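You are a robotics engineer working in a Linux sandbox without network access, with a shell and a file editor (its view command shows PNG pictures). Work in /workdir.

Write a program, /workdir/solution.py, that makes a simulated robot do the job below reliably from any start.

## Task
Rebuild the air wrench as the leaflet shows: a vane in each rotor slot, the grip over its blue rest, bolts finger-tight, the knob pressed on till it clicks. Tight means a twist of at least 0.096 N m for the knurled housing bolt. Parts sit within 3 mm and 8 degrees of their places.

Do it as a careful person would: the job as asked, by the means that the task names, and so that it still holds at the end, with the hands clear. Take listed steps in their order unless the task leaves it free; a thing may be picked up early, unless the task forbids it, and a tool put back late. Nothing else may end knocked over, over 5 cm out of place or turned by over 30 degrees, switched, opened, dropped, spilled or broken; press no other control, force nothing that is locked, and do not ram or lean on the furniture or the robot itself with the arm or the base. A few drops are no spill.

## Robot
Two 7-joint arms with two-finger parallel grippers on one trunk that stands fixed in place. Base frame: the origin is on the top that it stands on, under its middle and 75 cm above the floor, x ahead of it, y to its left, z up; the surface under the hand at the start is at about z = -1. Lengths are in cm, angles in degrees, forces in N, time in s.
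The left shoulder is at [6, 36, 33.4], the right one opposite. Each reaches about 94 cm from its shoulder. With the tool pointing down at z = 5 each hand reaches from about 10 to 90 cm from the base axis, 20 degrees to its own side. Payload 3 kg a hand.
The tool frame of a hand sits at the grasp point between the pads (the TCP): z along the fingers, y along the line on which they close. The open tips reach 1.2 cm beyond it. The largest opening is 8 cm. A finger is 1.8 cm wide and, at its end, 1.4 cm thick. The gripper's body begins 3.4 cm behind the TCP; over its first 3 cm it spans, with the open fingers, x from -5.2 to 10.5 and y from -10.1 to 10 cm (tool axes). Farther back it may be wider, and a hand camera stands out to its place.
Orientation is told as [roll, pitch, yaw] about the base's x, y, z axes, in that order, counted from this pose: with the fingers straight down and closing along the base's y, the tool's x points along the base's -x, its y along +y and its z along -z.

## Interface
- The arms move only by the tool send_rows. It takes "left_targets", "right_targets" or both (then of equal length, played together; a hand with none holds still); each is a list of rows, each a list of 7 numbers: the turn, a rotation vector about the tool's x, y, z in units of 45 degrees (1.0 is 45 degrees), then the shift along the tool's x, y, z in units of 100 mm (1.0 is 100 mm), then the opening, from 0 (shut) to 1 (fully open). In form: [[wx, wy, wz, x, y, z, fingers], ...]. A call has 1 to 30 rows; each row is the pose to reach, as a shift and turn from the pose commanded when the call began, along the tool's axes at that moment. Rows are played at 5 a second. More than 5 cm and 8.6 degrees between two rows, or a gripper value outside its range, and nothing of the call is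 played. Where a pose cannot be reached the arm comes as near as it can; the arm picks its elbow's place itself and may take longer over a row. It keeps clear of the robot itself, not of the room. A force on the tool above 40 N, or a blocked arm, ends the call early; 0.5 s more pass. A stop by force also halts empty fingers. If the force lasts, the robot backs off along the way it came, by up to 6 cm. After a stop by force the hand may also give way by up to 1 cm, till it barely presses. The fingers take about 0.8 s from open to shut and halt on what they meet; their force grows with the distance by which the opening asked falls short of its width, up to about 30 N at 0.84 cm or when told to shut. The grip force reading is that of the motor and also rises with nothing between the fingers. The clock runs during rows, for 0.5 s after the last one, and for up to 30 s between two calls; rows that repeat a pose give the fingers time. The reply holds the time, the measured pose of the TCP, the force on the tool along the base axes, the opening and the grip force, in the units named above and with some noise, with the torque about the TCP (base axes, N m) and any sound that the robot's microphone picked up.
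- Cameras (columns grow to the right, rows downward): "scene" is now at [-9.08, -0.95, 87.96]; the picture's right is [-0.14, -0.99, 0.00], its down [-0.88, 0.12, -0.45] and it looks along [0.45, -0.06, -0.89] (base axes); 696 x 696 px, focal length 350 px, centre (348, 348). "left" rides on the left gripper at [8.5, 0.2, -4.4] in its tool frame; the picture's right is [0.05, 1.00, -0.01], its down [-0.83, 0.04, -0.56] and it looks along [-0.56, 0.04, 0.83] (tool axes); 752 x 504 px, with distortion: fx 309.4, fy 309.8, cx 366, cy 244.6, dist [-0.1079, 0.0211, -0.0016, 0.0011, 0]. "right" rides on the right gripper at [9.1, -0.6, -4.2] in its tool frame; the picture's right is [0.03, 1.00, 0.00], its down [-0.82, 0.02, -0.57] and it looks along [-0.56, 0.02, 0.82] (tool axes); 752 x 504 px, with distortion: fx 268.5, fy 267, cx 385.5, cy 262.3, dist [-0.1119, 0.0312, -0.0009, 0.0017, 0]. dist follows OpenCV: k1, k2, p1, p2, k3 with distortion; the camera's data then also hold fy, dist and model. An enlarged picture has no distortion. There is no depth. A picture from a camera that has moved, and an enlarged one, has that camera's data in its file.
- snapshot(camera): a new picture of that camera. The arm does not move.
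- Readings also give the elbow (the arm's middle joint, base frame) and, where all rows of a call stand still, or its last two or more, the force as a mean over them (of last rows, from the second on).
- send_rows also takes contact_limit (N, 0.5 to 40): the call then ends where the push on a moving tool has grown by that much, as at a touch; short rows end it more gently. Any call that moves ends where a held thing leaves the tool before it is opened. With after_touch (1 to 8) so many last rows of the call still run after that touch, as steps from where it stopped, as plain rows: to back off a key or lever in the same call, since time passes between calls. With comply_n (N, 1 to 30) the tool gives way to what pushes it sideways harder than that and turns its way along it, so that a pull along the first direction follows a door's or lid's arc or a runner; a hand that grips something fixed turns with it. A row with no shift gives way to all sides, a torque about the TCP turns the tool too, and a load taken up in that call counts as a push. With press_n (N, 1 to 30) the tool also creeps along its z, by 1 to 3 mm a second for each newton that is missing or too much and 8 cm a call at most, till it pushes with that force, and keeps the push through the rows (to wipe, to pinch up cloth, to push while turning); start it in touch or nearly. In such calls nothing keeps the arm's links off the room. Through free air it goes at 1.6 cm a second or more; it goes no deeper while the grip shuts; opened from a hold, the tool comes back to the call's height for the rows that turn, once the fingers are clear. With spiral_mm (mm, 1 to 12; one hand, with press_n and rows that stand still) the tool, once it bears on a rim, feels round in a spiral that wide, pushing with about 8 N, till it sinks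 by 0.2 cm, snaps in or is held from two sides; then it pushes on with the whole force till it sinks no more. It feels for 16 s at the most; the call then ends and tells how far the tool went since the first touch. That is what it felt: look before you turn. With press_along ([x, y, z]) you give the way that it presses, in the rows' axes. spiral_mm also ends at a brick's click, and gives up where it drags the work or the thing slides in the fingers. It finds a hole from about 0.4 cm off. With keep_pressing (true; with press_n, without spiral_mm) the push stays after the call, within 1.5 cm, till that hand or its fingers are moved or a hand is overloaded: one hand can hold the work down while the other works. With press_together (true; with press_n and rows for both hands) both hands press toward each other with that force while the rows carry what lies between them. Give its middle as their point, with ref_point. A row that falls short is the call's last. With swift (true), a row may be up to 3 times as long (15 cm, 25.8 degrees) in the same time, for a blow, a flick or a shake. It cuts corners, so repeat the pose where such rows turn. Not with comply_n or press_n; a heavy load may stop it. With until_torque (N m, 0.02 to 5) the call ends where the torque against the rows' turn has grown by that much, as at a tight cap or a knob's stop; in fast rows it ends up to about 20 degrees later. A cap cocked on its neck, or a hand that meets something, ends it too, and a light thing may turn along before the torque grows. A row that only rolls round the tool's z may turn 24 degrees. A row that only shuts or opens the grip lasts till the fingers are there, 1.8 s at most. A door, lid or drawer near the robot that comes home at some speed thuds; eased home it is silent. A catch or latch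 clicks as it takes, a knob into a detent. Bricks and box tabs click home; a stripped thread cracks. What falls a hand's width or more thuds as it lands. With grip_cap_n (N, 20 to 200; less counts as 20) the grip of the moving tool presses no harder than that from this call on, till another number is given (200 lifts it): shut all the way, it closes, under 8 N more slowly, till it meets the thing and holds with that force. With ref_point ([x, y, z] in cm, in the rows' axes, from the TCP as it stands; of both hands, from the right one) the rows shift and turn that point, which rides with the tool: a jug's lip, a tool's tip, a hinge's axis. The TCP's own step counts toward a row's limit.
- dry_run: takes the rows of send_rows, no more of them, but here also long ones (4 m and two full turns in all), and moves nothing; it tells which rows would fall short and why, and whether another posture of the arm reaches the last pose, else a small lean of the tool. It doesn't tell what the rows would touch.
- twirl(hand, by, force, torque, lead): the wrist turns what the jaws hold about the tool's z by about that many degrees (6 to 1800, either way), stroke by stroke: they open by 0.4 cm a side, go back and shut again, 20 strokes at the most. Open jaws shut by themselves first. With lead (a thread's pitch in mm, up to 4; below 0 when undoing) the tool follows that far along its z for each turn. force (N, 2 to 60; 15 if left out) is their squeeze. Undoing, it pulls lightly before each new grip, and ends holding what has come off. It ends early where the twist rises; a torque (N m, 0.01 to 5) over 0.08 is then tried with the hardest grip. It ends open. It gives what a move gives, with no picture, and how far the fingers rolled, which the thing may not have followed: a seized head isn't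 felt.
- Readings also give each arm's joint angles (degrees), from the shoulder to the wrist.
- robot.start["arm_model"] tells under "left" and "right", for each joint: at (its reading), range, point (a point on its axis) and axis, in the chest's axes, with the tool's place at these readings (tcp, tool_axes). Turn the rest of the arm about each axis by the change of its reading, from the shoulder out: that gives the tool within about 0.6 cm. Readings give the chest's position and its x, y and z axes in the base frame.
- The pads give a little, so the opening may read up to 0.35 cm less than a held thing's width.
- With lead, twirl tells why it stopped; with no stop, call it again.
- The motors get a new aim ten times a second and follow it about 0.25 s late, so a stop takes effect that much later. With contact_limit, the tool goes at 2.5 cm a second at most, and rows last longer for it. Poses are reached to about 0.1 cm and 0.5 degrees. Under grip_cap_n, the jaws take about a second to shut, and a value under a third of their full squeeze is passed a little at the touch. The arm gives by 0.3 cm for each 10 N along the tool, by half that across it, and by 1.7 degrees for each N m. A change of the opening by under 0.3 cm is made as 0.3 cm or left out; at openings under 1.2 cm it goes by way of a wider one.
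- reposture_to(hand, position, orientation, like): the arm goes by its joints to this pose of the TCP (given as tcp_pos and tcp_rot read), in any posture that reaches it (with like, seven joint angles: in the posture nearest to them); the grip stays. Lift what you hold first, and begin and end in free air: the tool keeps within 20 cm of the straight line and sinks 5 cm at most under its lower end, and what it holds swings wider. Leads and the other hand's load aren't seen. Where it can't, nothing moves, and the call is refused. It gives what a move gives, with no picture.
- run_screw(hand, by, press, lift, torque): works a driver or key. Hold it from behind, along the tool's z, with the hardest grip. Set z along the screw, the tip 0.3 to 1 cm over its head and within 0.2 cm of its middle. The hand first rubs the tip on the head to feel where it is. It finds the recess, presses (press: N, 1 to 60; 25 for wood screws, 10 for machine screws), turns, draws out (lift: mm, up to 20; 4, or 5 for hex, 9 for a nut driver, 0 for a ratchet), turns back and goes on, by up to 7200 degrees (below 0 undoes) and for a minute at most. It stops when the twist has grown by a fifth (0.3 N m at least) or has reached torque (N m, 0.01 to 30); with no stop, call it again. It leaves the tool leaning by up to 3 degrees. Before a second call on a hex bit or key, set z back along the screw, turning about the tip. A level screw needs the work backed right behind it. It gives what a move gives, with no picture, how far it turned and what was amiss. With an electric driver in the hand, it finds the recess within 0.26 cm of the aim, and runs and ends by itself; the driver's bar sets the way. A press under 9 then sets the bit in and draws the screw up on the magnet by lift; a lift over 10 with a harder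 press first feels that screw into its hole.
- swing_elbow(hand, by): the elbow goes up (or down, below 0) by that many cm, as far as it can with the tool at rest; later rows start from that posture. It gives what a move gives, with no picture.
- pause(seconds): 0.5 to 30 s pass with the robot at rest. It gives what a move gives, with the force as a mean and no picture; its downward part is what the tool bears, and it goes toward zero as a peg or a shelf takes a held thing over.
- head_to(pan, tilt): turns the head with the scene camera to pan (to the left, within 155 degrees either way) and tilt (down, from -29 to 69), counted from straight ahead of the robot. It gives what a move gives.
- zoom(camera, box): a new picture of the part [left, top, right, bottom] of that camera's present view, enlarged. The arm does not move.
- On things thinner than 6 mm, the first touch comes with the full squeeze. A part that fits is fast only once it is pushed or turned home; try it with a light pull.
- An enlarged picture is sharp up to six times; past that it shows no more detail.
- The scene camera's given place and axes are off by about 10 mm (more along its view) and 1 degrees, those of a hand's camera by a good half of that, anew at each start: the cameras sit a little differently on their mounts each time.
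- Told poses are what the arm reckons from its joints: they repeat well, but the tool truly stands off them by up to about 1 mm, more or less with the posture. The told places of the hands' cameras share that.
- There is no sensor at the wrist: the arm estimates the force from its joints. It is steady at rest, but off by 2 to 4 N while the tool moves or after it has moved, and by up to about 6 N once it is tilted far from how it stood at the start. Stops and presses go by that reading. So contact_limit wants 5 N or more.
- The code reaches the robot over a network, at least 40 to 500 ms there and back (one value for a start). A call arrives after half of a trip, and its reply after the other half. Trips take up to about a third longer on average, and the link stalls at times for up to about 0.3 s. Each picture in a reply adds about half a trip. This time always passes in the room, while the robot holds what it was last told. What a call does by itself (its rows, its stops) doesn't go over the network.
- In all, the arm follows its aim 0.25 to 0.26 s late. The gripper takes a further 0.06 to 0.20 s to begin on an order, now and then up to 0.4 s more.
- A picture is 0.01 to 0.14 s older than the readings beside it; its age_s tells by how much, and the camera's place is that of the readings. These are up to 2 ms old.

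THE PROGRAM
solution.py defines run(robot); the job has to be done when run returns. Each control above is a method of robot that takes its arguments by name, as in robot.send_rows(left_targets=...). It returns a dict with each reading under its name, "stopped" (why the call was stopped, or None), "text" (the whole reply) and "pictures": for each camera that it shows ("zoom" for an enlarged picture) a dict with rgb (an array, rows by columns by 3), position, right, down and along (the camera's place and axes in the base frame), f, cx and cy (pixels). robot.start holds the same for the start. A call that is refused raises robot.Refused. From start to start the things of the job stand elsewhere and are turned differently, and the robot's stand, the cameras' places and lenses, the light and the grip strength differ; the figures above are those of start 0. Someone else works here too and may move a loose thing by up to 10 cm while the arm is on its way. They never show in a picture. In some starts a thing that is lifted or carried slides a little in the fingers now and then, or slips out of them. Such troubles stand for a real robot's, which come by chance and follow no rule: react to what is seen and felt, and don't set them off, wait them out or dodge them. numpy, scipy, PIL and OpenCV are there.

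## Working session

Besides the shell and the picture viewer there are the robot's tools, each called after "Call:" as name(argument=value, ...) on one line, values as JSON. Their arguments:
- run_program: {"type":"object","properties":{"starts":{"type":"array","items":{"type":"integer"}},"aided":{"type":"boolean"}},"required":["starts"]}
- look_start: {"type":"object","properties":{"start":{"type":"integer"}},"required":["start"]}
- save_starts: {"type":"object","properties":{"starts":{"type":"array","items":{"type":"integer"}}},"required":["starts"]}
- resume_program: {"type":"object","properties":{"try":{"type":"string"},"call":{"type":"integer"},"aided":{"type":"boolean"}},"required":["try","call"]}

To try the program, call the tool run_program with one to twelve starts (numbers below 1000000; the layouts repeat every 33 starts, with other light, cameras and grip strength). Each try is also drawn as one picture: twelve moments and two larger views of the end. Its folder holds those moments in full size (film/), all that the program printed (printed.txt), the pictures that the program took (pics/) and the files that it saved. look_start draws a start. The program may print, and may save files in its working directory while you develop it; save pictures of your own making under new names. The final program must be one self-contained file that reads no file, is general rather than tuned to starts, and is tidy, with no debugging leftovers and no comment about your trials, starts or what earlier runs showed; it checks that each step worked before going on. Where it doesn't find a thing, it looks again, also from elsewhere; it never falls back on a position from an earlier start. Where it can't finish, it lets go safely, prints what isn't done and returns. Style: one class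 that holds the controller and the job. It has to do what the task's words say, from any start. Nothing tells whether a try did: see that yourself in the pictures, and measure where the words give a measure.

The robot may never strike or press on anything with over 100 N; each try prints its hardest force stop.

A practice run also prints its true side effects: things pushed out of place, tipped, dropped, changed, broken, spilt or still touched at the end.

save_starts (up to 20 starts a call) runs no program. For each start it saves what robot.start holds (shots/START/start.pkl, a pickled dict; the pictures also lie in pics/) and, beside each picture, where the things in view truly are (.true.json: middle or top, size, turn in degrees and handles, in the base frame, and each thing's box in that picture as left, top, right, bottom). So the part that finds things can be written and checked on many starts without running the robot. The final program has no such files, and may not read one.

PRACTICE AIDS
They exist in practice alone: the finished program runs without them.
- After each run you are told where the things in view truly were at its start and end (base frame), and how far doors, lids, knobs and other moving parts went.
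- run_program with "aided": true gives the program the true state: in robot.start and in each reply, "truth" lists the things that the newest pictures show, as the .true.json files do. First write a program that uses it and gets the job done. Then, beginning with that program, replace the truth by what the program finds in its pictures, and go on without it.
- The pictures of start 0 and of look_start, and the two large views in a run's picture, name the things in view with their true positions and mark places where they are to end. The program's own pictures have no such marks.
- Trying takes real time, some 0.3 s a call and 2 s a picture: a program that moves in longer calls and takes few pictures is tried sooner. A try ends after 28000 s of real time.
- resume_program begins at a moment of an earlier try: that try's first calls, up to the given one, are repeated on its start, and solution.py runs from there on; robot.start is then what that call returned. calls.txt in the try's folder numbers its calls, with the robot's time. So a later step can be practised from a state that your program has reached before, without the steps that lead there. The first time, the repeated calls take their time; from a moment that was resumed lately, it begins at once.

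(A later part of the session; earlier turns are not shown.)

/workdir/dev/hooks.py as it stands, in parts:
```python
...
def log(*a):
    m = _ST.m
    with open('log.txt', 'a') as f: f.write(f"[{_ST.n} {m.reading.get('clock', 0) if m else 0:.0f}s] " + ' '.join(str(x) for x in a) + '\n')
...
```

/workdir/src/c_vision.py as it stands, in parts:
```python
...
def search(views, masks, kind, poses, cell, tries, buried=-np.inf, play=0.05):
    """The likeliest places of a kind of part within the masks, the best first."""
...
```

```bash
cd /workdir; cat > dev/an <<'E'
#!/usr/bin/env python3
"""an RUNPREFIX [width]: anomalies only"""
import sys,glob,re
W=int(sys.argv[2]) if len(sys.argv)>2 else 170
for d in sorted(glob.glob(f'/workdir/runs/{sys.argv[1]}*'),key=lambda d:int(d.split('start')[-1])):
    print('##',d.split('/')[-1]); step=''; L=open(d+'/log.txt').read().splitlines()
    for i,l in enumerate(L):
        if '=====' in l: step=' '.join(l.split('=====')[1].split()[:2]); continue
        if '  dry ' in l or 'twirl' in l and 'too hard' in l or 'torque grew' in l: continue
        m=re.search(r'push (\d+)N left (\S+):',l)
        if re.search('TROUBLE|SLID|NOT SEATED|stopped in|ASIDE|still False|close False|REFUSED|NONE|Error|END|reposture|thud|out of reach|Stopped',l) and not ('NOT SEATED housing' in l) or m and int(m[1])<12 and float(m[2])>0.25 and 'housing' not in step and 'make' not in step:
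            print(f'{step[:9]:9}',re.sub(r'\s+',' ',l).replace('send_rows','').replace('the force on the tool passed its limit','FORCE')[:W])
E
chmod +x dev/an; dev/an 031
```

```text
## 031_start0
rotor 3   [290 502s] show SLID (-0.24,0.06,-0.02|0.2,0.7,-1.8) sup 0.44
vane 5    [429 722s] push 6N left 0.70: 4.10/-2 3.21/6 3.21/6 3.22/6 3.23/0 xy [1.12 0.82] F [-3. -6. 16.]
vane 6    [468 783s] load SLID (-0.00,0.02,0.36|-0.6,0.5,-0.0) sup 0.47
vane 6    [473 791s] show SLID (0.00,-0.05,-0.36|0.2,-0.6,0.0) sup 0.52
vane 10   [659 1077s] show SLID (0.12,0.06,0.13|0.8,-0.5,0.0) sup 0.54
vane 10   [663 1084s] load SLID (0.07,-0.05,0.11|-1.2,1.9,-0.0) sup 0.45
vane 10   [668 1093s] show SLID (-0.08,0.01,-0.10|0.6,-1.6,0.0) sup 0.53
vane 10   [695 1135s] NOT SEATED vane (0.15,-0.00,0.20|-0.5,-0.6,1.5) in nose (1.42,-0.70,0.70|y-24.6 l0.8) sup 0.59
bearing 1 [788 1291s] NOT SEATED bearing (-0.09,0.03,0.65|0.3,0.9,0.0) in nose (-0.14,0.08,6.35|y0.1 l0.9) sup 0.70
bearing 1 [803 1313s] NOT SEATED bearing (-0.06,0.04,0.63|0.7,1.1,0.0) in nose (-0.12,0.09,6.33|y-0.1 l1.3) sup 0.71
bearing 1 [814 1331s]  right {} [36.36, -8.67, 12.86] F [-2.4, -0.7, -0.3] gap 0.15 stopped in row 2 (right hand): FORCE at 88 N (the readings are from after the 
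housing 1 [829 1354s]  right {'contact_limit': 7} [45.28, -40.79, 6.02] F [0.9, -0.6, 0.0] gap 2.23 stopped in row 7 (right hand): the force on the tool changed by as much as was a
housing 1 [829 1357s] TROUBLE LookupError('the housing was touched on the way down')
bolt 17   [1127 1827s] show SLID (0.18,0.19,0.02|1.3,-1.3,-0.0) sup 0.64
tighten w [1215 2210s] TROUBLE LookupError('the fingers did not get to the bolt')
tighten w [1224 2223s] reposture_to left {'hand': 'left', 'position': [50.0, 52.0, 40.0], 'orientation': [0, 0, 0], 'like': [20, -10, 0, 120, 0, 65, -20]} [50.01, 52.03, 39.97] F [
tighten w [1237 2310s] TROUBLE LookupError('the fingers did not get to the bolt')
tighten w [1243 2322s] reposture_to right {'hand': 'right', 'position': [50.0, -52.0, 40.0], 'orientation': [0, 0, 0], 'like': [-20, -10, 0, 120, 0, 65, 20]} [50.01, -52.0, 40.03] 
tighten w [1248 2327s] reposture_to left {'hand': 'left', 'position': [50.0, 52.0, 40.0], 'orientation': [0, 0, 0], 'like': [20, -10, 0, 120, 0, 65, -20]} [50.01, 51.99, 40.0] F [0
knob 18   [1382 2795s] END wall 3802 cpu 214
## 031_start1
make room [92 161s] ASIDE knob
make room [92 161s] plan knob (44.23,-6.43,-0.71|y0.0 l0.0) NONE
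make room [92 161s] plan knob (44.23,-6.43,-0.71|y0.0 l0.0) NONE
make room [92 161s] plan knob (44.23,-6.43,-0.71|y0.0 l0.0) NONE
pin 1     [159 246s] show SLID (-0.28,-0.33,-1.43|0.1,0.7,-0.1) sup 0.46
pin 1     [165 254s] load SLID (0.32,0.38,-0.49|0.7,-1.0,0.0) sup 0.60
vane 8    [532 686s] show SLID (-0.10,0.04,0.20|0.3,0.7,-0.0) sup 0.59
vane 8    [560 716s] NOT SEATED vane (0.14,0.03,0.74|1.0,0.2,-2.5) in nose (-1.53,-0.95,1.24|y-151.7 l1.0) sup 0.42
vane 10   [638 810s]  right {} [36.09, 0.74, 15.99] F [0.8, -0.1, -1.4] gap 0.0 stopped in row 10 (right hand): the held thing left the tool; the commanded pose is now the measured
vane 10   [646 826s] TROUBLE LookupError('the vane is not in the fingers')
vane 10   [976 1529s] plan vane (57.72,8.94,-0.45|y64.0 l93.8) NONE
vane 10   [976 1529s] ASIDE vane
vane 10   [976 1529s] plan vane (57.72,8.94,-0.45|y64.0 l93.8) NONE
vane 10   [976 1529s] plan vane (57.72,8.94,-0.45|y64.0 l93.8) NONE
vane 10   [976 1529s] plan vane (57.72,8.94,-0.45|y64.0 l93.8) NONE
vane 10   [976 1529s] plan vane (57.72,8.94,-0.45|y64.0 l93.8) NONE
vane 10   [976 1529s] plan vane (57.72,8.94,-0.45|y64.0 l93.8) NONE
vane 10   [976 1529s] plan vane (57.72,8.94,-0.45|y64.0 l93.8) NONE
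vane 10   [976 1529s] plan vane (57.72,8.94,-0.45|y64.0 l93.8) NONE
vane 10   [976 1529s] plan vane (57.72,8.94,-0.45|y64.0 l93.8) NONE
vane 10   [976 1529s] plan vane (57.72,8.94,-0.45|y64.0 l93.8) NONE
vane 10   [976 1529s] TROUBLE LookupError('there is no way to take the vane')
vane 10   [978 1533s] reposture_to right {'hand': 'right', 'position': [50.0, -52.0, 40.0], 'orientation': [0, 0, 0], 'like': [-20, -10, 0, 120, 0, 65, 20]} [49.96, -52.02, 39.97] 
vane 10   [980 1536s] reposture_to left {'hand': 'left', 'position': [50.0, 52.0, 40.0], 'orientation': [0, 0, 0], 'like': [20, -10, 0, 120, 0, 65, -20]} [50.04, 52.02, 40.01] F [-
vane 10   [980 1540s] plan vane (57.72,8.94,-0.45|y64.0 l93.8) NONE
vane 10   [980 1540s] ASIDE vane
vane 10   [980 1540s] plan vane (57.72,8.94,-0.45|y64.0 l93.8) NONE
vane 10   [980 1540s] plan vane (57.72,8.94,-0.45|y64.0 l93.8) NONE
vane 10   [980 1540s] plan vane (57.72,8.94,-0.45|y64.0 l93.8) NONE
vane 10   [980 1540s] plan vane (57.72,8.94,-0.45|y64.0 l93.8) NONE
vane 10   [980 1540s] plan vane (57.72,8.94,-0.45|y64.0 l93.8) NONE
vane 10   [980 1540s] plan vane (57.72,8.94,-0.45|y64.0 l93.8) NONE
vane 10   [980 1540s] plan vane (57.72,8.94,-0.45|y64.0 l93.8) NONE
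vane 10   [980 1540s] plan vane (57.72,8.94,-0.45|y64.0 l93.8) NONE
vane 10   [980 1540s] plan vane (57.72,8.94,-0.45|y64.0 l93.8) NONE
vane 10   [980 1540s] TROUBLE LookupError('there is no way to take the vane')
vane 10   [982 1542s] reposture_to right {'hand': 'right', 'position': [50.0, -52.0, 40.0], 'orientation': [0, 0, 0], 'like': [-20, -10, 0, 120, 0, 65, 20]} [49.95, -52.03, 39.98] 
vane 10   [984 1544s] reposture_to left {'hand': 'left', 'position': [50.0, 52.0, 40.0], 'orientation': [0, 0, 0], 'like': [20, -10, 0, 120, 0, 65, -20]} [50.03, 52.01, 40.02] F [-
vane 10   [984 1545s] plan vane (57.72,8.94,-0.45|y64.0 l93.8) NONE
vane 10   [984 1545s] ASIDE vane
vane 10   [984 1545s] plan vane (57.72,8.94,-0.45|y64.0 l93.8) NONE
vane 10   [984 1545s] plan vane (57.72,8.94,-0.45|y64.0 l93.8) NONE
vane 10   [984 1545s] plan vane (57.72,8.94,-0.45|y64.0 l93.8) NONE
vane 10   [984 1545s] plan vane (57.72,8.94,-0.45|y64.0 l93.8) NONE
vane 10   [984 1545s] plan vane (57.72,8.94,-0.45|y64.0 l93.8) NONE
vane 10   [984 1545s] plan vane (57.72,8.94,-0.45|y64.0 l93.8) NONE
vane 10   [984 1545s] plan vane (57.72,8.94,-0.45|y64.0 l93.8) NONE
vane 10   [984 1545s] plan vane (57.72,8.94,-0.45|y64.0 l93.8) NONE
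vane 10   [984 1545s] plan vane (57.72,8.94,-0.45|y64.0 l93.8) NONE
vane 10   [984 1545s] TROUBLE LookupError('there is no way to take the vane')
vane 10   [986 1547s] reposture_to right {'hand': 'right', 'position': [50.0, -52.0, 40.0], 'orientation': [0, 0, 0], 'like': [-20, -10, 0, 120, 0, 65, 20]} [49.95, -52.03, 39.98] 
vane 10   [988 1549s] reposture_to left {'hand': 'left', 'position': [50.0, 52.0, 40.0], 'orientation': [0, 0, 0], 'like': [20, -10, 0, 120, 0, 65, -20]} [50.03, 52.01, 40.02] F [-
vane 10   [988 1550s] plan vane (57.72,8.94,-0.45|y64.0 l93.8) NONE
vane 10   [988 1550s] ASIDE vane
vane 10   [988 1550s] plan vane (57.72,8.94,-0.45|y64.0 l93.8) NONE
vane 10   [988 1550s] plan vane (57.72,8.94,-0.45|y64.0 l93.8) NONE
vane 10   [988 1550s] plan vane (57.72,8.94,-0.45|y64.0 l93.8) NONE
vane 10   [988 1550s] plan vane (57.72,8.94,-0.45|y64.0 l93.8) NONE
vane 10   [988 1550s] plan vane (57.72,8.94,-0.45|y64.0 l93.8) NONE
vane 10   [988 1550s] plan vane (57.72,8.94,-0.45|y64.0 l93.8) NONE
vane 10   [988 1550s] plan vane (57.72,8.94,-0.45|y64.0 l93.8) NONE
vane 10   [988 1550s] plan vane (57.72,8.94,-0.45|y64.0 l93.8) NONE
vane 10   [988 1550s] plan vane (57.72,8.94,-0.45|y64.0 l93.8) NONE
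vane 10   [988 1550s] TROUBLE LookupError('there is no way to take the vane')
vane 10   [990 1552s] reposture_to right {'hand': 'right', 'position': [50.0, -52.0, 40.0], 'orientation': [0, 0, 0], 'like': [-20, -10, 0, 120, 0, 65, 20]} [49.95, -52.03, 39.98] 
vane 10   [992 1554s] reposture_to left {'hand': 'left', 'position': [50.0, 52.0, 40.0], 'orientation': [0, 0, 0], 'like': [20, -10, 0, 120, 0, 65, -20]} [50.03, 52.01, 40.02] F [-
vane 10   [992 1555s] plan vane (57.72,8.94,-0.45|y64.0 l93.8) NONE
vane 10   [992 1555s] ASIDE vane
vane 10   [992 1555s] plan vane (57.72,8.94,-0.45|y64.0 l93.8) NONE
vane 10   [992 1555s] plan vane (57.72,8.94,-0.45|y64.0 l93.8) NONE
vane 10   [992 1555s] plan vane (57.72,8.94,-0.45|y64.0 l93.8) NONE
vane 10   [992 1555s] plan vane (57.72,8.94,-0.45|y64.0 l93.8) NONE
vane 10   [992 1555s] plan vane (57.72,8.94,-0.45|y64.0 l93.8) NONE
vane 10   [992 1555s] plan vane (57.72,8.94,-0.45|y64.0 l93.8) NONE
vane 10   [992 1555s] plan vane (57.72,8.94,-0.45|y64.0 l93.8) NONE
vane 10   [992 1555s] plan vane (57.72,8.94,-0.45|y64.0 l93.8) NONE
vane 10   [992 1555s] plan vane (57.72,8.94,-0.45|y64.0 l93.8) NONE
vane 10   [992 1555s] TROUBLE LookupError('there is no way to take the vane')
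vane 10   [994 1557s] reposture_to right {'hand': 'right', 'position': [50.0, -52.0, 40.0], 'orientation': [0, 0, 0], 'like': [-20, -10, 0, 120, 0, 65, 20]} [49.95, -52.03, 39.98] 
vane 10   [996 1559s] reposture_to left {'hand': 'left', 'position': [50.0, 52.0, 40.0], 'orientation': [0, 0, 0], 'like': [20, -10, 0, 120, 0, 65, -20]} [50.03, 52.01, 40.02] F [-
vane 10   [996 1560s] plan vane (57.72,8.94,-0.45|y64.0 l93.8) NONE
vane 10   [996 1560s] ASIDE vane
vane 10   [996 1560s] plan vane (57.72,8.94,-0.45|y64.0 l93.8) NONE
vane 10   [996 1560s] plan vane (57.72,8.94,-0.45|y64.0 l93.8) NONE
vane 10   [996 1560s] plan vane (57.72,8.94,-0.45|y64.0 l93.8) NONE
vane 10   [996 1560s] plan vane (57.72,8.94,-0.45|y64.0 l93.8) NONE
vane 10   [996 1560s] plan vane (57.72,8.94,-0.45|y64.0 l93.8) NONE
vane 10   [996 1560s] plan vane (57.72,8.94,-0.45|y64.0 l93.8) NONE
vane 10   [996 1560s] plan vane (57.72,8.94,-0.45|y64.0 l93.8) NONE
vane 10   [996 1560s] plan vane (57.72,8.94,-0.45|y64.0 l93.8) NONE
vane 10   [996 1560s] plan vane (57.72,8.94,-0.45|y64.0 l93.8) NONE
vane 10   [996 1560s] TROUBLE LookupError('there is no way to take the vane')
vane 10    raise LookupError(f'there is no way to take the {kind.name}')
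vane 10   LookupError: there is no way to take the vane
vane 10    raise RuntimeError(trouble) from trouble
vane 10   RuntimeError: there is no way to take the vane
vane 10   [996 1560s] END wall 1650 cpu 201
## 031_start2
make room [88 159s] ASIDE rotor
make room [96 175s] close False (23.75,-3.58,1.27|y125.4 l88.8) chg (-0.00,0.00,0.00|-0.0,0.0,-0.0) sup 0.32
make room [96 175s] TROUBLE LookupError('the rotor is not where it was')
bearing 0 [148 247s]  left {} [37.38, -14.33, 6.38] F [-2.6, 3.6, 7.2] gap 0.0 stopped in row 2 (left hand): FORCE at 62 N (the readings are from after the 
rotor 3   [304 434s] plan rotor (19.69,-42.99,-0.65|y22.3 l0.7) NONE
rotor 3   [304 434s] ASIDE rotor
rotor 3   [304 434s] plan rotor (19.69,-42.99,-0.65|y22.3 l0.7) NONE
rotor 3   [304 434s] plan rotor (19.69,-42.99,-0.65|y22.3 l0.7) NONE
rotor 3   [304 434s] plan rotor (19.69,-42.99,-0.65|y22.3 l0.7) NONE
rotor 3   [304 434s] ASIDE housing
rotor 3   [312 457s]  right {'contact_limit': 7} [35.48, -39.04, 6.51] F [0.0, 0.5, 0.1] gap 2.27 stopped in row 7 (right hand): the force on the tool changed by as much as was ask
rotor 3   [312 459s] TROUBLE LookupError('the housing was touched on the way down')
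rotor 3   [315 465s] plan rotor (19.69,-42.99,-0.65|y22.3 l0.7) NONE
rotor 3   [315 465s] ASIDE rotor
rotor 3   [315 465s] plan rotor (19.69,-42.99,-0.65|y22.3 l0.7) NONE
rotor 3   [315 465s] plan rotor (19.69,-42.99,-0.65|y22.3 l0.7) NONE
rotor 3   [315 465s] plan rotor (19.69,-42.99,-0.65|y22.3 l0.7) NONE
rotor 3   [315 465s] TROUBLE LookupError('there is no way to take the rotor')
rotor 3   [317 468s] reposture_to right {'hand': 'right', 'position': [50.0, -52.0, 40.0], 'orientation': [0, 0, 0], 'like': [-20, -10, 0, 120, 0, 65, 20]} [50.0, -51.99, 39.98] F 
rotor 3   [319 471s] reposture_to left {'hand': 'left', 'position': [50.0, 52.0, 40.0], 'orientation': [0, 0, 0], 'like': [20, -10, 0, 120, 0, 65, -20]} [50.07, 52.01, 39.98] F [-0
rotor 3   [319 474s] plan rotor (19.69,-42.99,-0.65|y22.3 l0.7) NONE
rotor 3   [319 474s] ASIDE rotor
rotor 3   [319 474s] plan rotor (19.69,-42.99,-0.65|y22.3 l0.7) NONE
rotor 3   [319 474s] plan rotor (19.69,-42.99,-0.65|y22.3 l0.7) NONE
rotor 3   [319 474s] plan rotor (19.69,-42.99,-0.65|y22.3 l0.7) NONE
rotor 3   [319 474s] TROUBLE LookupError('there is no way to take the rotor')
rotor 3   [321 477s] reposture_to right {'hand': 'right', 'position': [50.0, -52.0, 40.0], 'orientation': [0, 0, 0], 'like': [-20, -10, 0, 120, 0, 65, 20]} [49.99, -51.99, 40.0] F 
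rotor 3   [323 479s] reposture_to left {'hand': 'left', 'position': [50.0, 52.0, 40.0], 'orientation': [0, 0, 0], 'like': [20, -10, 0, 120, 0, 65, -20]} [50.06, 52.0, 39.99] F [-0.
rotor 3   [323 480s] plan rotor (19.69,-42.99,-0.65|y22.3 l0.7) NONE
rotor 3   [323 480s] ASIDE rotor
rotor 3   [323 480s] plan rotor (19.69,-42.99,-0.65|y22.3 l0.7) NONE
rotor 3   [323 480s] plan rotor (19.69,-42.99,-0.65|y22.3 l0.7) NONE
rotor 3   [323 480s] plan rotor (19.69,-42.99,-0.65|y22.3 l0.7) NONE
rotor 3   [323 480s] TROUBLE LookupError('there is no way to take the rotor')
rotor 3   [325 483s] reposture_to right {'hand': 'right', 'position': [50.0, -52.0, 40.0], 'orientation': [0, 0, 0], 'like': [-20, -10, 0, 120, 0, 65, 20]} [49.99, -51.99, 40.0] F 
rotor 3   [327 484s] reposture_to left {'hand': 'left', 'position': [50.0, 52.0, 40.0], 'orientation': [0, 0, 0], 'like': [20, -10, 0, 120, 0, 65, -20]} [50.06, 52.01, 39.99] F [-0
rotor 3   [327 485s] plan rotor (19.69,-42.99,-0.65|y22.3 l0.7) NONE
rotor 3   [327 485s] ASIDE rotor
rotor 3   [327 485s] plan rotor (19.69,-42.99,-0.65|y22.3 l0.7) NONE
rotor 3   [327 485s] plan rotor (19.69,-42.99,-0.65|y22.3 l0.7) NONE
rotor 3   [327 485s] plan rotor (19.69,-42.99,-0.65|y22.3 l0.7) NONE
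rotor 3   [327 485s] TROUBLE LookupError('there is no way to take the rotor')
rotor 3   [329 488s] reposture_to right {'hand': 'right', 'position': [50.0, -52.0, 40.0], 'orientation': [0, 0, 0], 'like': [-20, -10, 0, 120, 0, 65, 20]} [49.99, -51.99, 40.0] F 
rotor 3   [331 490s] reposture_to left {'hand': 'left', 'position': [50.0, 52.0, 40.0], 'orientation': [0, 0, 0], 'like': [20, -10, 0, 120, 0, 65, -20]} [50.05, 52.0, 39.99] F [-0.
rotor 3   [331 491s] plan rotor (19.69,-42.99,-0.65|y22.3 l0.7) NONE
rotor 3   [331 491s] ASIDE rotor
rotor 3   [331 491s] plan rotor (19.69,-42.99,-0.65|y22.3 l0.7) NONE
rotor 3   [331 491s] plan rotor (19.69,-42.99,-0.65|y22.3 l0.7) NONE
rotor 3   [331 491s] plan rotor (19.69,-42.99,-0.65|y22.3 l0.7) NONE
rotor 3   [331 491s] TROUBLE LookupError('there is no way to take the rotor')
rotor 3   [333 494s] reposture_to right {'hand': 'right', 'position': [50.0, -52.0, 40.0], 'orientation': [0, 0, 0], 'like': [-20, -10, 0, 120, 0, 65, 20]} [49.99, -51.99, 40.0] F 
rotor 3   [335 496s] reposture_to left {'hand': 'left', 'position': [50.0, 52.0, 40.0], 'orientation': [0, 0, 0], 'like': [20, -10, 0, 120, 0, 65, -20]} [50.06, 52.0, 39.99] F [-0.
rotor 3   [335 497s] plan rotor (19.69,-42.99,-0.65|y22.3 l0.7) NONE
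rotor 3   [335 497s] ASIDE rotor
rotor 3   [335 497s] plan rotor (19.69,-42.99,-0.65|y22.3 l0.7) NONE
rotor 3   [335 497s] plan rotor (19.69,-42.99,-0.65|y22.3 l0.7) NONE
rotor 3   [335 497s] plan rotor (19.69,-42.99,-0.65|y22.3 l0.7) NONE
rotor 3   [335 497s] TROUBLE LookupError('there is no way to take the rotor')
rotor 3    raise LookupError(f'there is no way to take the {kind.name}')
rotor 3   LookupError: there is no way to take the rotor
rotor 3    raise RuntimeError(trouble) from trouble
rotor 3   RuntimeError: there is no way to take the rotor
rotor 3   [335 497s] END wall 606 cpu 96
## 031_start4
rotor 3   [298 424s] show SLID (-0.03,-0.13,0.05|-0.2,-0.1,2.1) sup 0.53
vane 5    [410 564s] show SLID (0.11,0.00,0.13|0.9,-1.0,0.0) sup 0.58
vane 5    [425 581s] load SLID (-0.23,0.01,0.11|-0.9,1.0,0.0) sup 0.45
vane 5    [430 588s] show SLID (0.24,0.01,-0.11|1.0,-1.0,0.0) sup 0.55
vane 5    [449 608s] load SLID (-0.20,0.02,0.12|0.0,0.5,0.0) sup 0.46
vane 5    [454 615s] show SLID (0.19,0.01,-0.14|0.1,-0.6,0.0) sup 0.55
vane 5    [460 622s] load SLID (-0.19,-0.03,-0.07|-0.2,4.1,-0.1) sup 0.47
vane 5    [465 629s] show SLID (0.21,-0.01,0.13|0.1,-4.0,0.1) sup 0.59
vane 8    [604 791s] show SLID (0.20,-0.00,0.02|-1.0,-2.2,-0.0) sup 0.55
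vane 9    [648 845s] show SLID (0.20,0.01,0.05|-0.9,-2.0,-0.2) sup 0.51
vane 10   [697 909s] show SLID (-0.12,-0.12,0.15|-0.2,0.5,0.0) sup 0.58
vane 10   [704 918s] load SLID (0.47,0.21,-0.55|0.6,-0.3,0.0) sup 0.45
vane 10   [709 926s] show SLID (-0.46,-0.20,0.58|-0.9,0.6,-0.0) sup 0.57
vane 10   [715 934s] load SLID (0.43,0.18,-0.50|1.1,-1.7,0.0) sup 0.46
vane 10   [720 942s] show SLID (-0.43,-0.19,0.53|-1.0,1.6,0.0) sup 0.61
vane 10   [725 949s] load SLID (0.53,0.21,0.45|0.9,0.3,0.0) sup 0.44
vane 10   [730 958s] show SLID (-0.52,-0.21,-0.45|-0.9,-0.4,-0.0) sup 0.56
housing 1 [879 1157s]  right {'contact_limit': 7} [39.46, -37.95, 6.61] F [-1.3, -1.8, -0.2] gap 2.17 stopped in row 7 (right hand): FORCE at 42 N (the readings are from after the 
housing 1 [879 1160s] TROUBLE LookupError('the housing was touched on the way down')
bolt 17   [1142 1469s] show SLID (-0.12,0.09,-0.19|0.0,0.7,-0.0) sup 0.61
tighten w [1192 1581s] TROUBLE LookupError('the fingers did not get to the bolt')
tighten w [1201 1592s] reposture_to right {'hand': 'right', 'position': [50.0, -52.0, 40.0], 'orientation': [0, 0, 0], 'like': [-20, -10, 0, 120, 0, 65, 20]} [50.04, -52.0, 39.97] 
tighten w [1217 1680s] TROUBLE LookupError('the fingers did not get to the bolt')
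tighten w [1223 1688s] reposture_to right {'hand': 'right', 'position': [50.0, -52.0, 40.0], 'orientation': [0, 0, 0], 'like': [-20, -10, 0, 120, 0, 65, 20]} [50.02, -51.96, 39.97]
tighten w [1228 1691s] reposture_to left {'hand': 'left', 'position': [50.0, 52.0, 40.0], 'orientation': [0, 0, 0], 'like': [20, -10, 0, 120, 0, 65, -20]} [50.02, 52.0, 40.03] F [2
knob 18   [1396 2383s] END wall 3316 cpu 231
## 031_start5
make room [93 197s] ASIDE knob
vane 5    [443 726s] show SLID (-0.14,-0.03,0.29|1.1,-0.3,-0.2) sup 0.57
vane 8    [581 921s] show SLID (-0.17,0.06,0.06|0.3,1.4,-0.1) sup 0.61
vane 8    [585 928s] load SLID (-0.05,0.01,0.11|-0.0,-1.0,0.0) sup 0.47
vane 8    [590 936s] show SLID (0.08,0.02,-0.09|0.2,1.0,-0.0) sup 0.61
vane 8    [595 944s] load SLID (-0.11,0.01,0.10|-0.2,-1.3,0.0) sup 0.49
vane 8    [600 951s] show SLID (0.10,-0.02,-0.12|0.3,1.3,-0.1) sup 0.65
vane 8    [604 958s] load SLID (-0.11,0.02,0.13|-0.3,-1.4,0.1) sup 0.50
vane 8    [609 966s] show SLID (0.11,-0.04,-0.12|0.2,1.4,-0.0) sup 0.63
vane 8    [615 975s] load SLID (-0.11,0.02,0.11|-0.3,-1.0,0.1) sup 0.46
vane 8    [620 983s] show SLID (0.10,-0.00,-0.12|0.4,1.1,-0.1) sup 0.63
vane 8    [624 989s] load SLID (-0.11,0.00,0.12|-0.4,-1.1,0.1) sup 0.48
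vane 8    [629 997s] show SLID (0.10,-0.01,-0.15|0.2,1.1,-0.0) sup 0.62
vane 8    [640 1014s] load SLID (-0.07,0.04,0.11|-0.1,-0.7,0.0) sup 0.45
vane 8     raise RuntimeError(f'the {kind.name} does not go in')
vane 8    RuntimeError: the vane does not go in
vane 8    [641 1018s] END wall 1253 cpu 115
## 031_start6
make room [88 160s] ASIDE knob
front pla [254 370s] still False (-0.07,0.07,0.00|0.0,-0.0,-0.0) sup 0.12
front pla [254 370s] TROUBLE LookupError('the front plate has been moved')
vane 10   [707 943s] load SLID (0.01,-0.05,0.07|0.8,-1.7,-0.0) sup 0.45
vane 10   [712 950s] show SLID (0.02,0.02,-0.06|-0.8,1.8,0.0) sup 0.54
vane 10   [727 967s] load SLID (-0.23,-0.01,0.50|0.9,-0.1,0.0) sup 0.46
vane 10   [732 975s] show SLID (0.22,0.02,-0.51|-0.9,-0.1,-0.0) sup 0.51
bearing 1 [862 1153s] NOT SEATED bearing (-0.10,0.02,0.61|-0.2,2.3,0.0) in nose (-0.10,-0.01,6.31|y-0.8 l2.3) sup 0.67
bearing 1 [871 1164s]  right {} [35.6, -9.04, 13.89] F [-0.3, -0.6, -1.2] gap 0.0 stopped in row 2 (right hand): FORCE at 45 N (the readings are from after the 
bearing 1 [875 1168s] NOT SEATED bearing (0.02,0.02,0.37|-0.2,0.3,0.0) in nose (-0.01,0.00,6.07|y-0.7 l0.4) sup 0.71
bearing 1 [885 1181s]  right {} [35.7, -8.98, 13.33] F [-1.0, -1.2, 3.1] gap 0.0 stopped in row 2 (right hand): FORCE at 51 N (the readings are from after the 
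housing 1 [901 1202s]  right {'contact_limit': 7} [38.17, -32.4, 6.68] F [-0.6, -2.3, -0.9] gap 2.24 stopped in row 7 (right hand): the force on the tool changed by as much as was 
housing 1 [901 1204s] TROUBLE LookupError('the housing was touched on the way down')
bolt 17   [1160 1535s] show SLID (-0.12,0.17,-0.18|0.7,1.4,0.1) sup 0.54
knob 18   [1406 2619s] END wall 3648 cpu 234
## 031_start7
make room [88 157s] ASIDE rotor
rotor 3   [336 476s]  left {} [45.39, 12.47, 8.59] F [-0.3, -0.3, -3.2] gap 3.93 None {'left hand out of reach, approached as far as the arm can': 'row 2 (row 2: joint 6 at its end
rotor 3   [336 477s] TROUBLE LookupError('the arm did not get to the wrench with the rotor')
rotor 3   [352 495s] push 4N left 0.64: -1.28/-0 -4.01/7 -4.01/-0 xy [-35.16 11.64] F [-2. 0. 7.]
rotor 3   [379 537s]  left {} [45.33, 11.99, 8.65] F [0.5, 0.7, -4.1] gap 3.93 None {'left hand out of reach, approached as far as the arm can': 'row 2 (row 2: joint 6 at its end (
rotor 3   [379 538s] TROUBLE LookupError('the arm did not get to the wrench with the rotor')
rotor 3   [396 558s] push 4N left 0.60: -1.29/-1 -3.98/3 -3.98/7 -3.98/0 xy [-35.04 11.74] F [-2. -3. 7.]
rotor 3   [401 562s] reposture_to right {'hand': 'right', 'position': [50.0, -52.0, 40.0], 'orientation': [0, 0, 0], 'like': [-20, -10, 0, 120, 0, 65, 20]} [50.03, -51.98, 40.04] F
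rotor 3   [406 572s] reposture_to left {'hand': 'left', 'position': [50.0, 52.0, 40.0], 'orientation': [0, 0, 0], 'like': [20, -10, 0, 120, 0, 65, -20]} [50.0, 51.99, 39.95] F [0.4
rotor 3   [417 589s]  left {'contact_limit': 7} [45.86, 33.23, 1.81] F [-0.3, 1.1, 2.3] gap 4.89 stopped in row 7 (left hand): the force on the tool changed by as much as was asked
vane 6    [573 777s]  left {} [25.89, -8.14, 10.67] F [-0.3, -0.4, 1.4] gap 2.03 None {'left hand out of reach, approached as far as the arm can': 'row 14 (row 14: joint 1, 7 at it
vane 6    [575 781s]  left {} [26.05, -8.06, 9.81] F [0.0, -0.1, 1.4] gap 2.03 None {'left hand out of reach, approached as far as the arm can': 'row 1 (row 1: joint 1, 7 at its en
vane 6    [577 782s]  left {'contact_limit': 7} [26.08, -7.93, 8.95] F [0.3, -0.1, 1.8] gap 2.03 None {'left hand out of reach, approached as far as the arm can': 'row 3 (row 3: jo
vane 6    [577 784s] TROUBLE LookupError('the vane was touched on the way down')
vane 6    [628 859s] show SLID (0.14,-0.02,0.11|-1.1,-3.1,-0.0) sup 0.55
vane 7    [667 903s]  left {} [25.35, -4.67, 8.66] F [-0.2, -0.1, 1.0] gap 1.96 None {'left hand out of reach, approached as far as the arm can': 'row 2 (row 2: joint 1, 7 at its e
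vane 7    [669 904s]  left {'contact_limit': 7} [25.41, -4.63, 8.3] F [-0.6, -1.1, 1.6] gap 1.96 None {'left hand out of reach, approached as far as the arm can': 'row 2 (row 2: jo
vane 7    [669 905s] TROUBLE LookupError('the vane was touched on the way down')
vane 7    [753 1015s] NOT SEATED vane (0.18,0.06,0.26|1.0,1.0,-2.5) in nose (-1.62,0.86,0.76|y149.1 l1.5) sup 0.37
vane 7    [766 1030s] NOT SEATED vane (-0.05,0.13,0.26|-0.2,4.6,3.5) in nose (-1.46,0.69,0.76|y155.2 l4.6) sup 0.31
vane 7    [781 1047s] NOT SEATED vane (-0.21,-0.09,0.44|-1.4,-1.8,1.4) in nose (-1.21,0.81,0.94|y153.0 l2.3) sup 0.36
vane 7    [781 1047s] TROUBLE LookupError('the vane does not sit right')
vane 7    [787 1058s] reposture_to left {'hand': 'left', 'position': [50.0, 52.0, 40.0], 'orientation': [0, 0, 0], 'like': [20, -10, 0, 120, 0, 65, -20]} [49.99, 52.07, 39.98] F [-
vane 7    [792 1068s] reposture_to right {'hand': 'right', 'position': [50.0, -52.0, 40.0], 'orientation': [0, 0, 0], 'like': [-20, -10, 0, 120, 0, 65, 20]} [49.98, -51.98, 40.02] 
vane 7    [792 1069s] plan vane (38.83,-7.41,6.43|y69.0 l2.3) NONE
vane 7    [813 1097s] show SLID (0.03,0.03,0.14|0.8,-0.2,0.1) sup 0.61
vane 7    [823 1109s] push 4N left 0.30: 5.16/0 4.82/3 4.80/6 4.84/1 xy [-1.37 0.83] F [0. 0. 8.]
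vane 7    [840 1128s] push 4N left 0.33: 5.15/0 4.83/3 4.83/7 4.86/1 xy [-1.44 0.9 ] F [-1. 1. 7.]
vane 7    [857 1146s] push 4N left 0.32: 5.10/-1 4.81/3 4.81/6 4.81/0 xy [-1.41 0.94] F [-2. 2. 8.]
vane 7    [875 1166s] push 4N left 0.30: 5.13/-0 4.82/3 4.80/7 4.83/1 xy [-1.42 0.79] F [0. 0. 7.]
vane 7    [890 1183s] push 4N left 0.31: 5.13/-0 4.81/3 4.81/7 4.85/1 xy [-1.52 0.9 ] F [-1. 2. 8.]
vane 7    [905 1200s] push 4N left 0.33: 5.16/1 4.83/4 4.83/8 4.83/0 xy [-1.33 0.9 ] F [-1. 1. 6.]
vane 7     raise RuntimeError(f'the {kind.name} does not go in')
vane 7    RuntimeError: the vane does not go in
vane 7    [906 1201s] END wall 1554 cpu 163
## 031_start8
make room [89 174s] ASIDE rotor
pin 1     [200 329s] show SLID (-0.04,0.08,0.10|0.4,-0.6,0.0) sup 0.62
rotor 3   [336 508s] TROUBLE LookupError('the rotor cannot be made out')
rotor 3   [377 583s] show SLID (0.06,0.14,0.21|0.4,-0.0,0.7) sup 0.50
vane 5    [483 721s] show SLID (-0.01,0.14,0.26|0.3,-1.2,-0.0) sup 0.57
vane 5    [502 750s] push 6N left 1.04: 4.21/-0 3.30/7 3.29/7 3.27/7 3.29/0 xy [1.18 0.8 ] F [-3. -6. 9.]
vane 6    [527 787s] show SLID (0.06,0.00,0.10|-1.5,-1.2,0.5) sup 0.61
vane 8    [631 924s] show SLID (-0.04,-0.12,0.14|-1.0,-0.2,-0.0) sup 0.58
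vane 9    [687 1000s] show SLID (-0.04,-0.02,0.18|-0.3,0.3,0.0) sup 0.59
vane 10   [735 1067s] show SLID (-0.10,-0.01,0.26|-0.6,-0.0,0.1) sup 0.55
rear plat [785 1147s] show SLID (-0.03,-0.05,0.17|-0.2,0.2,0.1) sup 0.73
bearing 1 [857 1248s]  left {} [29.69, 2.23, 13.21] F [-0.2, -0.5, 0.7] gap 0.0 stopped in row 2 (left hand): FORCE at 40 N (the readings are from after the 
housing 1 [884 1292s] show SLID (0.23,0.01,0.17|0.2,-1.7,-0.1) sup 0.65
bolt 15   [976 1422s] show SLID (0.04,-0.07,0.15|0.6,-0.2,0.0) sup 0.66
bolt 16   [1067 1548s] push 6N left 4.11: 6.60/1 5.19/3 5.19/9 5.16/9 5.11/8 5.09/-0 xy [-1.79 3.1 ] F [ 0. -1. 14.]
bolt 17   [1139 1645s] show SLID (0.10,-0.01,0.16|0.2,-1.2,-0.0) sup 0.66
knob 18   [1345 2419s] END wall 3087 cpu 225
```

```bash
cd /workdir; cat > dev/an <<'E'
#!/usr/bin/env python3
"""an RUNPREFIX [width] [max lines]: anomalies only"""
import sys,glob,re
W=int(sys.argv[2]) if len(sys.argv)>2 else 130; N=int(sys.argv[3]) if len(sys.argv)>3 else 14
for d in sorted(glob.glob(f'/workdir/runs/{sys.argv[1]}*'),key=lambda d:int(d.split('start')[-1])):
    step=''; L=open(d+'/log.txt').read().splitlines(); out={}
    for i,l in enumerate(L):
        if '=====' in l: w=l.split('=====')[1].split('wall')[0].split(); step=w[0][:4]+(w[-1] if w[-1].isdigit() else ''); continue
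        if re.search('  dry |too hard|torque grew|show SLID|reposture|^ +raise|^LookupError|NOT SEATED housing|END',l): continue
        m=re.search(r'push (\d+)N left (\S+):',l)
        if re.search('TROUBLE|SLID|NOT SEATED|stopped in|ASIDE|REFUSED|NONE|Error|thud|out of reach|Stopped|NOTE',l) or m and int(m[1])<12 and float(m[2])>0.25 and step[:4] not in ('hous','make'):
            l=re.sub(r'\s+',' ',l)
            for a,b in (('send_rows ',''),(r'stopped in row \d+ \(\w+ hand\): ',''),(r'the force on the tool passed its limit at (\d+).*',r'FORCE \1'),('the force on the tool changed.*','TOUCH'),(r'LookupError',''),(r"None \{'\w+ hand out of reach.*?\(row \d+:",'REACH'),(r' \{[^{}]*\} \[',' ['),(r' in nose \(.*?\)',''),(r'F \[.*?\] gap \S+','')): l=re.sub(a,b,l)
            out.setdefault(step+re.sub(r'[-\d.,]+','',l)[:28],[]).append(f'{step:6} '+l[:W])
    print('##',d.split('/')[-1],step,L[-1])
    for v in list(out.values())[:N]: print(v[0],f'x{len(v)}' if len(v)>1 else '')
E
grep -h "push \(25\|32\|36\)N\|=== bearing\|=== pin\|=== knob" runs/031_start{0,2,4,6,8}/log.txt | cut -c1-200 | sed 's/wall.*//'
```

```text
[84 176s] ===== bearing 0 
[135 262s]   push 25N left 0.42: 0.62/0 0.37/6 0.32/11 0.22/15 0.01/16 -0.28/15 -0.28/21 -0.28/28 -0.27/0 xy [0.03 0.04] F [-2.  9. 26.]
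[139 266s] ===== pin 1 
[181 334s]   push 25N left 0.01: -0.68/7 -0.73/13 -1.00/14 -1.09/14 -1.09/-0 xy [2.39 0.04] F [-0.  4. 16.]
[195 355s]   push 25N left 0.38: 5.81/1 5.49/6 5.51/13 5.50/19 5.50/25 5.48/28 5.51/1 xy [2.39 0.03] F [-1.  3. 26.]
[735 1199s] ===== bearing 12 
[784 1287s]   push 25N left 1.02: 7.41/0 7.16/6 7.13/12 7.13/18 7.12/24 7.14/0 xy [-0.13  0.13] F [ -4. -10.  31.]
[799 1310s]   push 32N left 1.02: 7.40/1 7.15/7 7.14/13 7.14/20 7.13/26 7.12/32 7.15/1 xy [-0.16  0.09] F [-7. -7. 36.]
[814 1332s]   push 36N left 0.40: 7.44/1 7.12/6 7.12/12 7.12/18 7.11/24 7.10/30 6.50/0 xy [-0.04 -0.03] F [-7. -7. 36.]
[1326 2700s] ===== knob 18 
[1372 2774s]   push 25N left 0.44: 10.43/-1 9.97/6 9.95/12 9.95/18 9.84/22 9.85/0 xy [-0.07  0.04] F [-1.  7. 22.]
[100 187s] ===== bearing 0 
[148 248s]   push 25N left 0.45: 0.66/1 0.44/8 0.34/11 0.30/17 0.19/20 -0.14/18 -0.25/0 xy [-0.06  0.11] F [-3.  6. 19.]
[152 251s] ===== pin 1 
[203 313s]   push 25N left 0.01: -0.64/8 -0.72/13 -0.87/17 -1.09/17 -1.09/0 xy [2.38 0.02] F [ 2. -1. 19.]
[216 328s]   push 25N left 0.41: 5.77/0 5.54/7 5.52/13 5.51/19 5.51/25 5.55/1 xy [2.4  0.03] F [ 1.  0. 22.]
[88 157s] ===== bearing 0 
[149 238s]   push 25N left 0.43: 0.70/1 0.37/5 0.26/9 0.16/13 -0.00/15 -0.26/15 -0.26/21 -0.27/27 -0.26/0 xy [ 0.03 -0.03] F [-2.  4. 25.]
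[153 241s] ===== pin 1 
[199 300s]   push 25N left -0.02: -0.64/7 -0.75/12 -0.93/15 -1.12/15 -1.13/-0 xy [ 2.43 -0.02] F [-1.  3. 16.]
[212 315s]   push 25N left 0.41: 5.74/0 5.54/8 5.52/13 5.51/19 5.51/26 5.54/1 xy [ 2.43 -0.04] F [-0.  2. 22.]
[810 1066s] ===== bearing 12 
[864 1140s]   push 25N left 0.37: 7.19/1 6.47/8 6.47/14 6.47/20 6.48/0 xy [ 0.02 -0.1 ] F [-6. -8. 31.]
[1337 2309s] ===== knob 18 
[1386 2366s]   push 25N left 0.44: 10.43/0 9.94/7 9.92/12 9.84/17 9.85/0 xy [ 0.01 -0.  ] F [-1.  5. 16.]
[129 214s] ===== bearing 0 
[179 275s]   push 25N left 0.38: 0.67/1 0.36/5 0.30/10 0.25/15 0.06/17 -0.15/18 -0.31/20 -0.32/26 -0.31/0 xy [0.03 0.07] F [-2.  3. 22.]
[183 278s] ===== pin 1 
[224 331s]   push 25N left 0.03: -0.68/8 -0.79/12 -1.07/13 -1.08/-0 xy [2.42 0.06] F [ 1.  1. 12.]
[238 347s]   push 25N left 0.34: 5.74/-0 5.50/6 5.48/12 5.46/18 5.45/24 5.44/28 5.47/1 xy [2.48 0.01] F [-0. -1. 26.]
[807 1077s] ===== bearing 12 
[858 1150s]   push 25N left 1.06: 7.39/1 7.17/8 7.17/14 7.16/20 7.18/0 xy [-0.02 -0.05] F [-5. -8. 31.]
[871 1166s]   push 32N left 0.97: 7.38/0 7.15/7 7.14/13 7.14/19 7.07/0 xy [-0.09  0.09] F [-8. -9. 33.]
[885 1182s]   push 36N left 0.41: 7.14/1 6.87/6 6.66/7 6.51/10 6.50/16 6.51/0 xy [-0.12  0.19] F [-11.  -8.  33.]
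[1348 2539s] ===== knob 18 
[1396 2601s]   push 25N left 0.40: 10.54/2 9.92/5 9.90/11 9.80/15 9.81/0 xy [-0.02 -0.01] F [-0.  4. 17.]
[124 228s] ===== bearing 0 
[182 306s]   push 25N left 0.32: 0.69/1 0.34/5 0.33/11 0.32/17 0.32/23 -0.10/18 -0.30/19 -0.38/23 -0.38/29 -0.38/0 xy [-0.03 -0.07] F [-4. -5. 28.]
[186 309s] ===== pin 1 
[226 359s]   push 25N left -0.01: -0.68/8 -0.78/12 -1.00/15 -1.11/14 -1.11/0 xy [ 2.4  -0.02] F [-1. -3. 18.]
[240 377s]   push 25N left 0.25: 5.69/-1 5.41/5 5.39/10 5.39/17 5.36/22 5.35/28 5.37/0 xy [ 2.39 -0.06] F [ 0.  1. 24.]
[805 1174s] ===== bearing 12 
[857 1250s]   push 25N left 0.24: 7.34/-0 6.95/3 6.91/8 6.86/13 6.43/8 6.34/0 xy [-0.05  0.12] F [-4.  5. 22.]
[1287 2335s] ===== knob 18 
[1335 2399s]   push 25N left 0.29: 10.19/-0 9.81/3 9.80/9 9.78/15 9.69/19 9.70/0 xy [0.04 0.03] F [-3. -2. 20.]
```

```bash
cd /workdir; for s in 0 6 4; do dev/lg 031_start$s 150 | sed -n '/SEATED rear/,/push 25N/p' | grep -v "close\|still\|====="; echo; done; for s in 0 6; do dev/lg 031_start$s 190 | sed -n '/=== housing/,/SEATED housing/p' | cut -c1-170; done
```

```text
[735 1199s] SEATED rear plate (-0.04,0.05,0.00|0.0,0.0,-0.3) in nose (-0.04,0.05,4.90|y-0.0 l0.0) sup 0.72
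[740 1210s] plan bearing (12.04,3.91,-0.91|y-0.0 l0.3) right cost 4.9 w2.8 pick (12.0,3.9,0.8|y-130.0 l19.8) put (36.4,-8.6,12.6|y89.1 l20.0) lift 0.5
[761 1251s] show ok (0.02,0.05,0.05|0.1,0.0,0.0) sup 0.70
[765 1257s] load ok (-0.01,-0.00,0.02|0.0,-0.0,0.0) sup 0.68
[771 1268s]   push 4N left 0.17: 6.78/1 6.38/6 6.38/-0 xy [-0.1   0.08] F [-0. -1.  6.]
[771 1268s] let go at (-0.10,0.08,6.38|y-49.7 l0.1) F [1.3, -0.9, 0.3]
[784 1287s]   push 25N left 1.02: 7.41/0 7.16/6 7.13/12 7.13/18 7.12/24 7.14/0 xy [-0.13  0.13] F [ -4. -10.  31.]

[807 1077s] SEATED rear plate (0.01,-0.03,0.00|0.0,0.0,0.3) in nose (0.02,-0.03,4.90|y-0.8 l0.0) sup 0.64
[812 1086s] plan bearing (20.59,27.69,-0.45|y0.0 l0.2) right cost 5.5 w2.8 pick (20.6,27.7,1.3|y150.0 l20.1) put (35.5,-9.1,13.0|y105.9 l20.0) lift 0.
[836 1123s] show ok (0.03,-0.00,-0.08|-0.1,-0.6,-0.0) sup 0.63
[839 1127s] load ok (-0.00,0.01,0.01|-0.0,0.0,-0.0) sup 0.60
[846 1136s]   push 4N left 0.11: 6.73/-1 6.33/4 6.32/7 6.32/0 xy [-0.02 -0.03] F [-3. -3. 12.]
[846 1136s] let go at (-0.02,-0.03,6.32|y39.4 l0.1) F [-2.4, -1.6, 2.1]
[858 1150s]   push 25N left 1.06: 7.39/1 7.17/8 7.17/14 7.16/20 7.18/0 xy [-0.02 -0.05] F [-5. -8. 31.]

[810 1066s] SEATED rear plate (0.04,-0.03,0.00|0.0,0.0,-0.4) in nose (0.06,-0.06,4.90|y-0.3 l0.0) sup 0.81
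[815 1075s] plan bearing (19.63,14.68,-0.36|y0.0 l0.0) right cost 3.2 w2.8 pick (19.6,14.7,1.3|y120.0 l0.0) put (34.3,-10.5,13.1|y83.2 l0.0) lift 0.35
[835 1106s] show ok (0.05,-0.10,0.08|0.0,-0.1,0.0) sup 0.78
[842 1114s] load ok (0.00,0.01,0.03|-0.0,-0.0,0.0) sup 0.75
[848 1122s]   push 4N left 0.04: 6.76/-0 6.14/2 xy [-0.   -0.01] F [ 2. -2.  3.]
[850 1122s] load ok (-0.02,-0.02,-0.02|0.0,0.0,0.0) sup 0.77
[850 1122s]   push 6N left 0.01:  xy [ 0.   -0.04] F 0
[850 1122s] let go at (0.00,-0.04,6.12|y49.6 l0.1) F [2.2, -2.2, 2.7]
[864 1140s]   push 25N left 0.37: 7.19/1 6.47/8 6.47/14 6.47/20 6.48/0 xy [ 0.02 -0.1 ] F [-6. -8. 31.]

[818 1336s] ===== housing 13 wall 1929
[818 1336s] squared fro(-0.05,0.01,-0.30|y-0.1 l0.0) rot(-0.01,0.01,-1.62|y33.8 l0.2) cyl(-0.04,0.07,0.50|y-0.2 l0.0) rea(-0.04,0.07,4.90|y-0.1 l0.0)
[820 1336s] plan housing (43.15,-37.22,-0.30|y118.7 l9.6) right cost 2.5 w0.72 pick (45.2,-40.8,5.8|y28.7 l9.6) put (36.4,-5.7,11.9|y179.1 l0.0) lift 0.95
[826 1350s] close True (43.18,-37.10,-0.42|y118.7 l9.7) chg (0.07,-0.08,-0.13|-0.3,-0.1,0.1) sup 0.69
[828 1354s] still True (0.03,-0.02,-0.01|-0.0,-0.0,0.0) sup 0.68
[829 1354s]    send_rows right {'contact_limit': 7} [45.28, -40.79, 6.02] F [0.9, -0.6, 0.0] gap 2.23 stopped in row 7 (right hand): the force on the tool changed by as m
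[829 1357s] TROUBLE LookupError('the housing was touched on the way down')
[835 1372s] ===== housing 13 wall 1956
[835 1372s] squared fro(-0.05,0.01,-0.30|y-0.1 l0.0) rot(-0.01,0.01,-1.62|y33.8 l0.2) cyl(-0.04,0.07,0.50|y-0.2 l0.0) rea(-0.04,0.07,4.90|y-0.1 l0.0)
[843 1372s] find_parts 3 None hou(43.2,-37.2,-0.3|y118.7 l9.7)0.84 cov(28.6,29.4,-0.9|y117.1 l0.1)0.64 kno(46.8,14.3,-0.9|y0.0 l0.2)0.66
[845 1372s] plan housing (43.16,-37.23,-0.31|y118.7 l9.7) right cost 2.6 w3 pick (45.9,-42.2,3.5|y-61.3 l9.7) put (36.5,-3.8,9.9|y89.1 l0.0) lift 0.00
[851 1393s] close True (43.15,-37.16,-0.41|y118.6 l9.3) chg (0.05,-0.04,-0.11|-0.3,0.4,-0.0) sup 0.56
[853 1396s] still True (0.00,-0.00,-0.00|-0.0,0.0,-0.0) sup 0.59
[864 1419s] show ok (0.02,0.03,0.01|0.0,-0.1,-0.2) sup 0.58
[868 1426s] load ok (0.02,-0.01,-0.00|-0.0,0.0,-0.0) sup 0.55
[873 1435s]   push 4N left 0.04: 6.03/-1 5.46/-1 xy [0.02 0.05] F [ 1.  0. -5.]
[875 1435s] load ok (-0.00,-0.03,0.01|-0.0,-0.1,-0.0) sup 0.53
[880 1449s]   push 10N left -0.05: 5.46/7 5.44/13 4.44/-1 xy [0.01 0.03] F [-2.  1.  9.]
[893 1466s]   push 10N left -0.03: 4.17/-0 0.76/-1 xy [ 0.06 -0.  ] F [ 2.  0. -4.]
[899 1478s]   push 10N left 0.16: 0.48/-0 0.24/6 0.20/11 0.18/11 0.16/0 xy [-0.01 -0.01] F [ 1. -2.  9.]
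[899 1478s] let go at (-0.01,-0.01,0.16|y0.1 l0.3) F [2.3, 2.2, -2.9]
[904 1482s] NOT SEATED housing (0.06,0.06,0.33|0.0,-1.7,0.3) in nose (0.06,0.06,0.33|y0.3 l1.7) sup 0.67
[889 1185s] ===== housing 13 wall 1662
[889 1185s] squared fro(-0.06,-0.01,-0.30|y-1.2 l0.0) rot(-0.03,0.02,-1.61|y26.0 l0.2) cyl(-0.02,-0.04,0.50|y-0.2 l0.0) rea(-0.02,-0.04,4.90|y-0.2 l0.0)
[891 1185s] plan housing (38.96,-35.38,-0.60|y-76.2 l0.8) right cost 2.9 w0.72 pick (38.3,-32.3,6.1|y13.8 l9.4) put (35.3,-6.1,12.4|y6.7 l10.0) lift 1.10
[898 1199s] close True (38.81,-35.40,-0.51|y-75.9 l0.1) chg (-0.01,-0.14,0.09|-0.7,0.4,0.3) sup 0.59
[900 1202s] still True (-0.00,0.02,0.00|0.0,-0.0,0.0) sup 0.48
[901 1202s]    send_rows right {'contact_limit': 7} [38.17, -32.4, 6.68] F [-0.6, -2.3, -0.9] gap 2.24 stopped in row 7 (right hand): the force on the tool changed by as 
[901 1204s] TROUBLE LookupError('the housing was touched on the way down')
[907 1218s] ===== housing 13 wall 1688
[907 1218s] squared fro(-0.06,-0.01,-0.30|y-1.2 l0.0) rot(-0.03,0.02,-1.61|y26.0 l0.2) cyl(-0.02,-0.04,0.50|y-0.2 l0.0) rea(-0.02,-0.04,4.90|y-0.2 l0.0)
[915 1218s] find_parts 3 None hou(39.0,-35.4,-0.6|y-76.2 l0.7)0.71 cov(52.4,-41.3,-0.5|y97.1 l0.3)0.55 kno(46.1,31.8,-0.5|y0.0 l0.1)0.69
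[917 1218s] plan housing (38.99,-35.38,-0.62|y-76.2 l0.7) left cost 3.7 w0.72 pick (38.2,-32.4,6.1|y-166.2 l0.7) put (35.2,-6.1,12.4|y-173.3 l0.0) lift 0.95
[924 1239s] close True (38.86,-35.38,-0.41|y-76.0 l0.1) chg (-0.03,-0.13,0.21|-0.6,0.4,0.2) sup 0.64
[926 1242s] still True (-0.01,0.01,0.00|-0.0,-0.0,0.0) sup 0.68
[936 1257s] show ok (0.03,0.02,-0.02|0.1,-0.5,0.2) sup 0.56
[942 1265s] load ok (0.01,0.01,-0.02|-0.0,0.0,-0.0) sup 0.62
[947 1272s]   push 4N left 0.04: 6.03/-0 5.43/-0 xy [-0.04 -0.06] F [ 0. -1. -4.]
[949 1272s] load ok (0.00,-0.00,0.01|-0.0,-0.0,-0.0) sup 0.62
[953 1279s]   push 10N left -0.04: 5.16/0 4.46/0 xy [-0.03 -0.09] F [ 0.  0. -4.]
[965 1291s]   push 10N left -0.01: 4.13/-1 0.94/0 xy [-0.02  0.02] F [-1.  1. -4.]
[965 1291s] let go at (-0.02,0.02,0.94|y-0.1 l0.1) F [-0.6, 0.6, -3.4]
[970 1295s] SEATED housing (-0.03,-0.00,-0.00|0.0,-0.0,-2.3) in nose (-0.03,-0.00,-0.00|y-2.3 l0.0) sup 0.59
```

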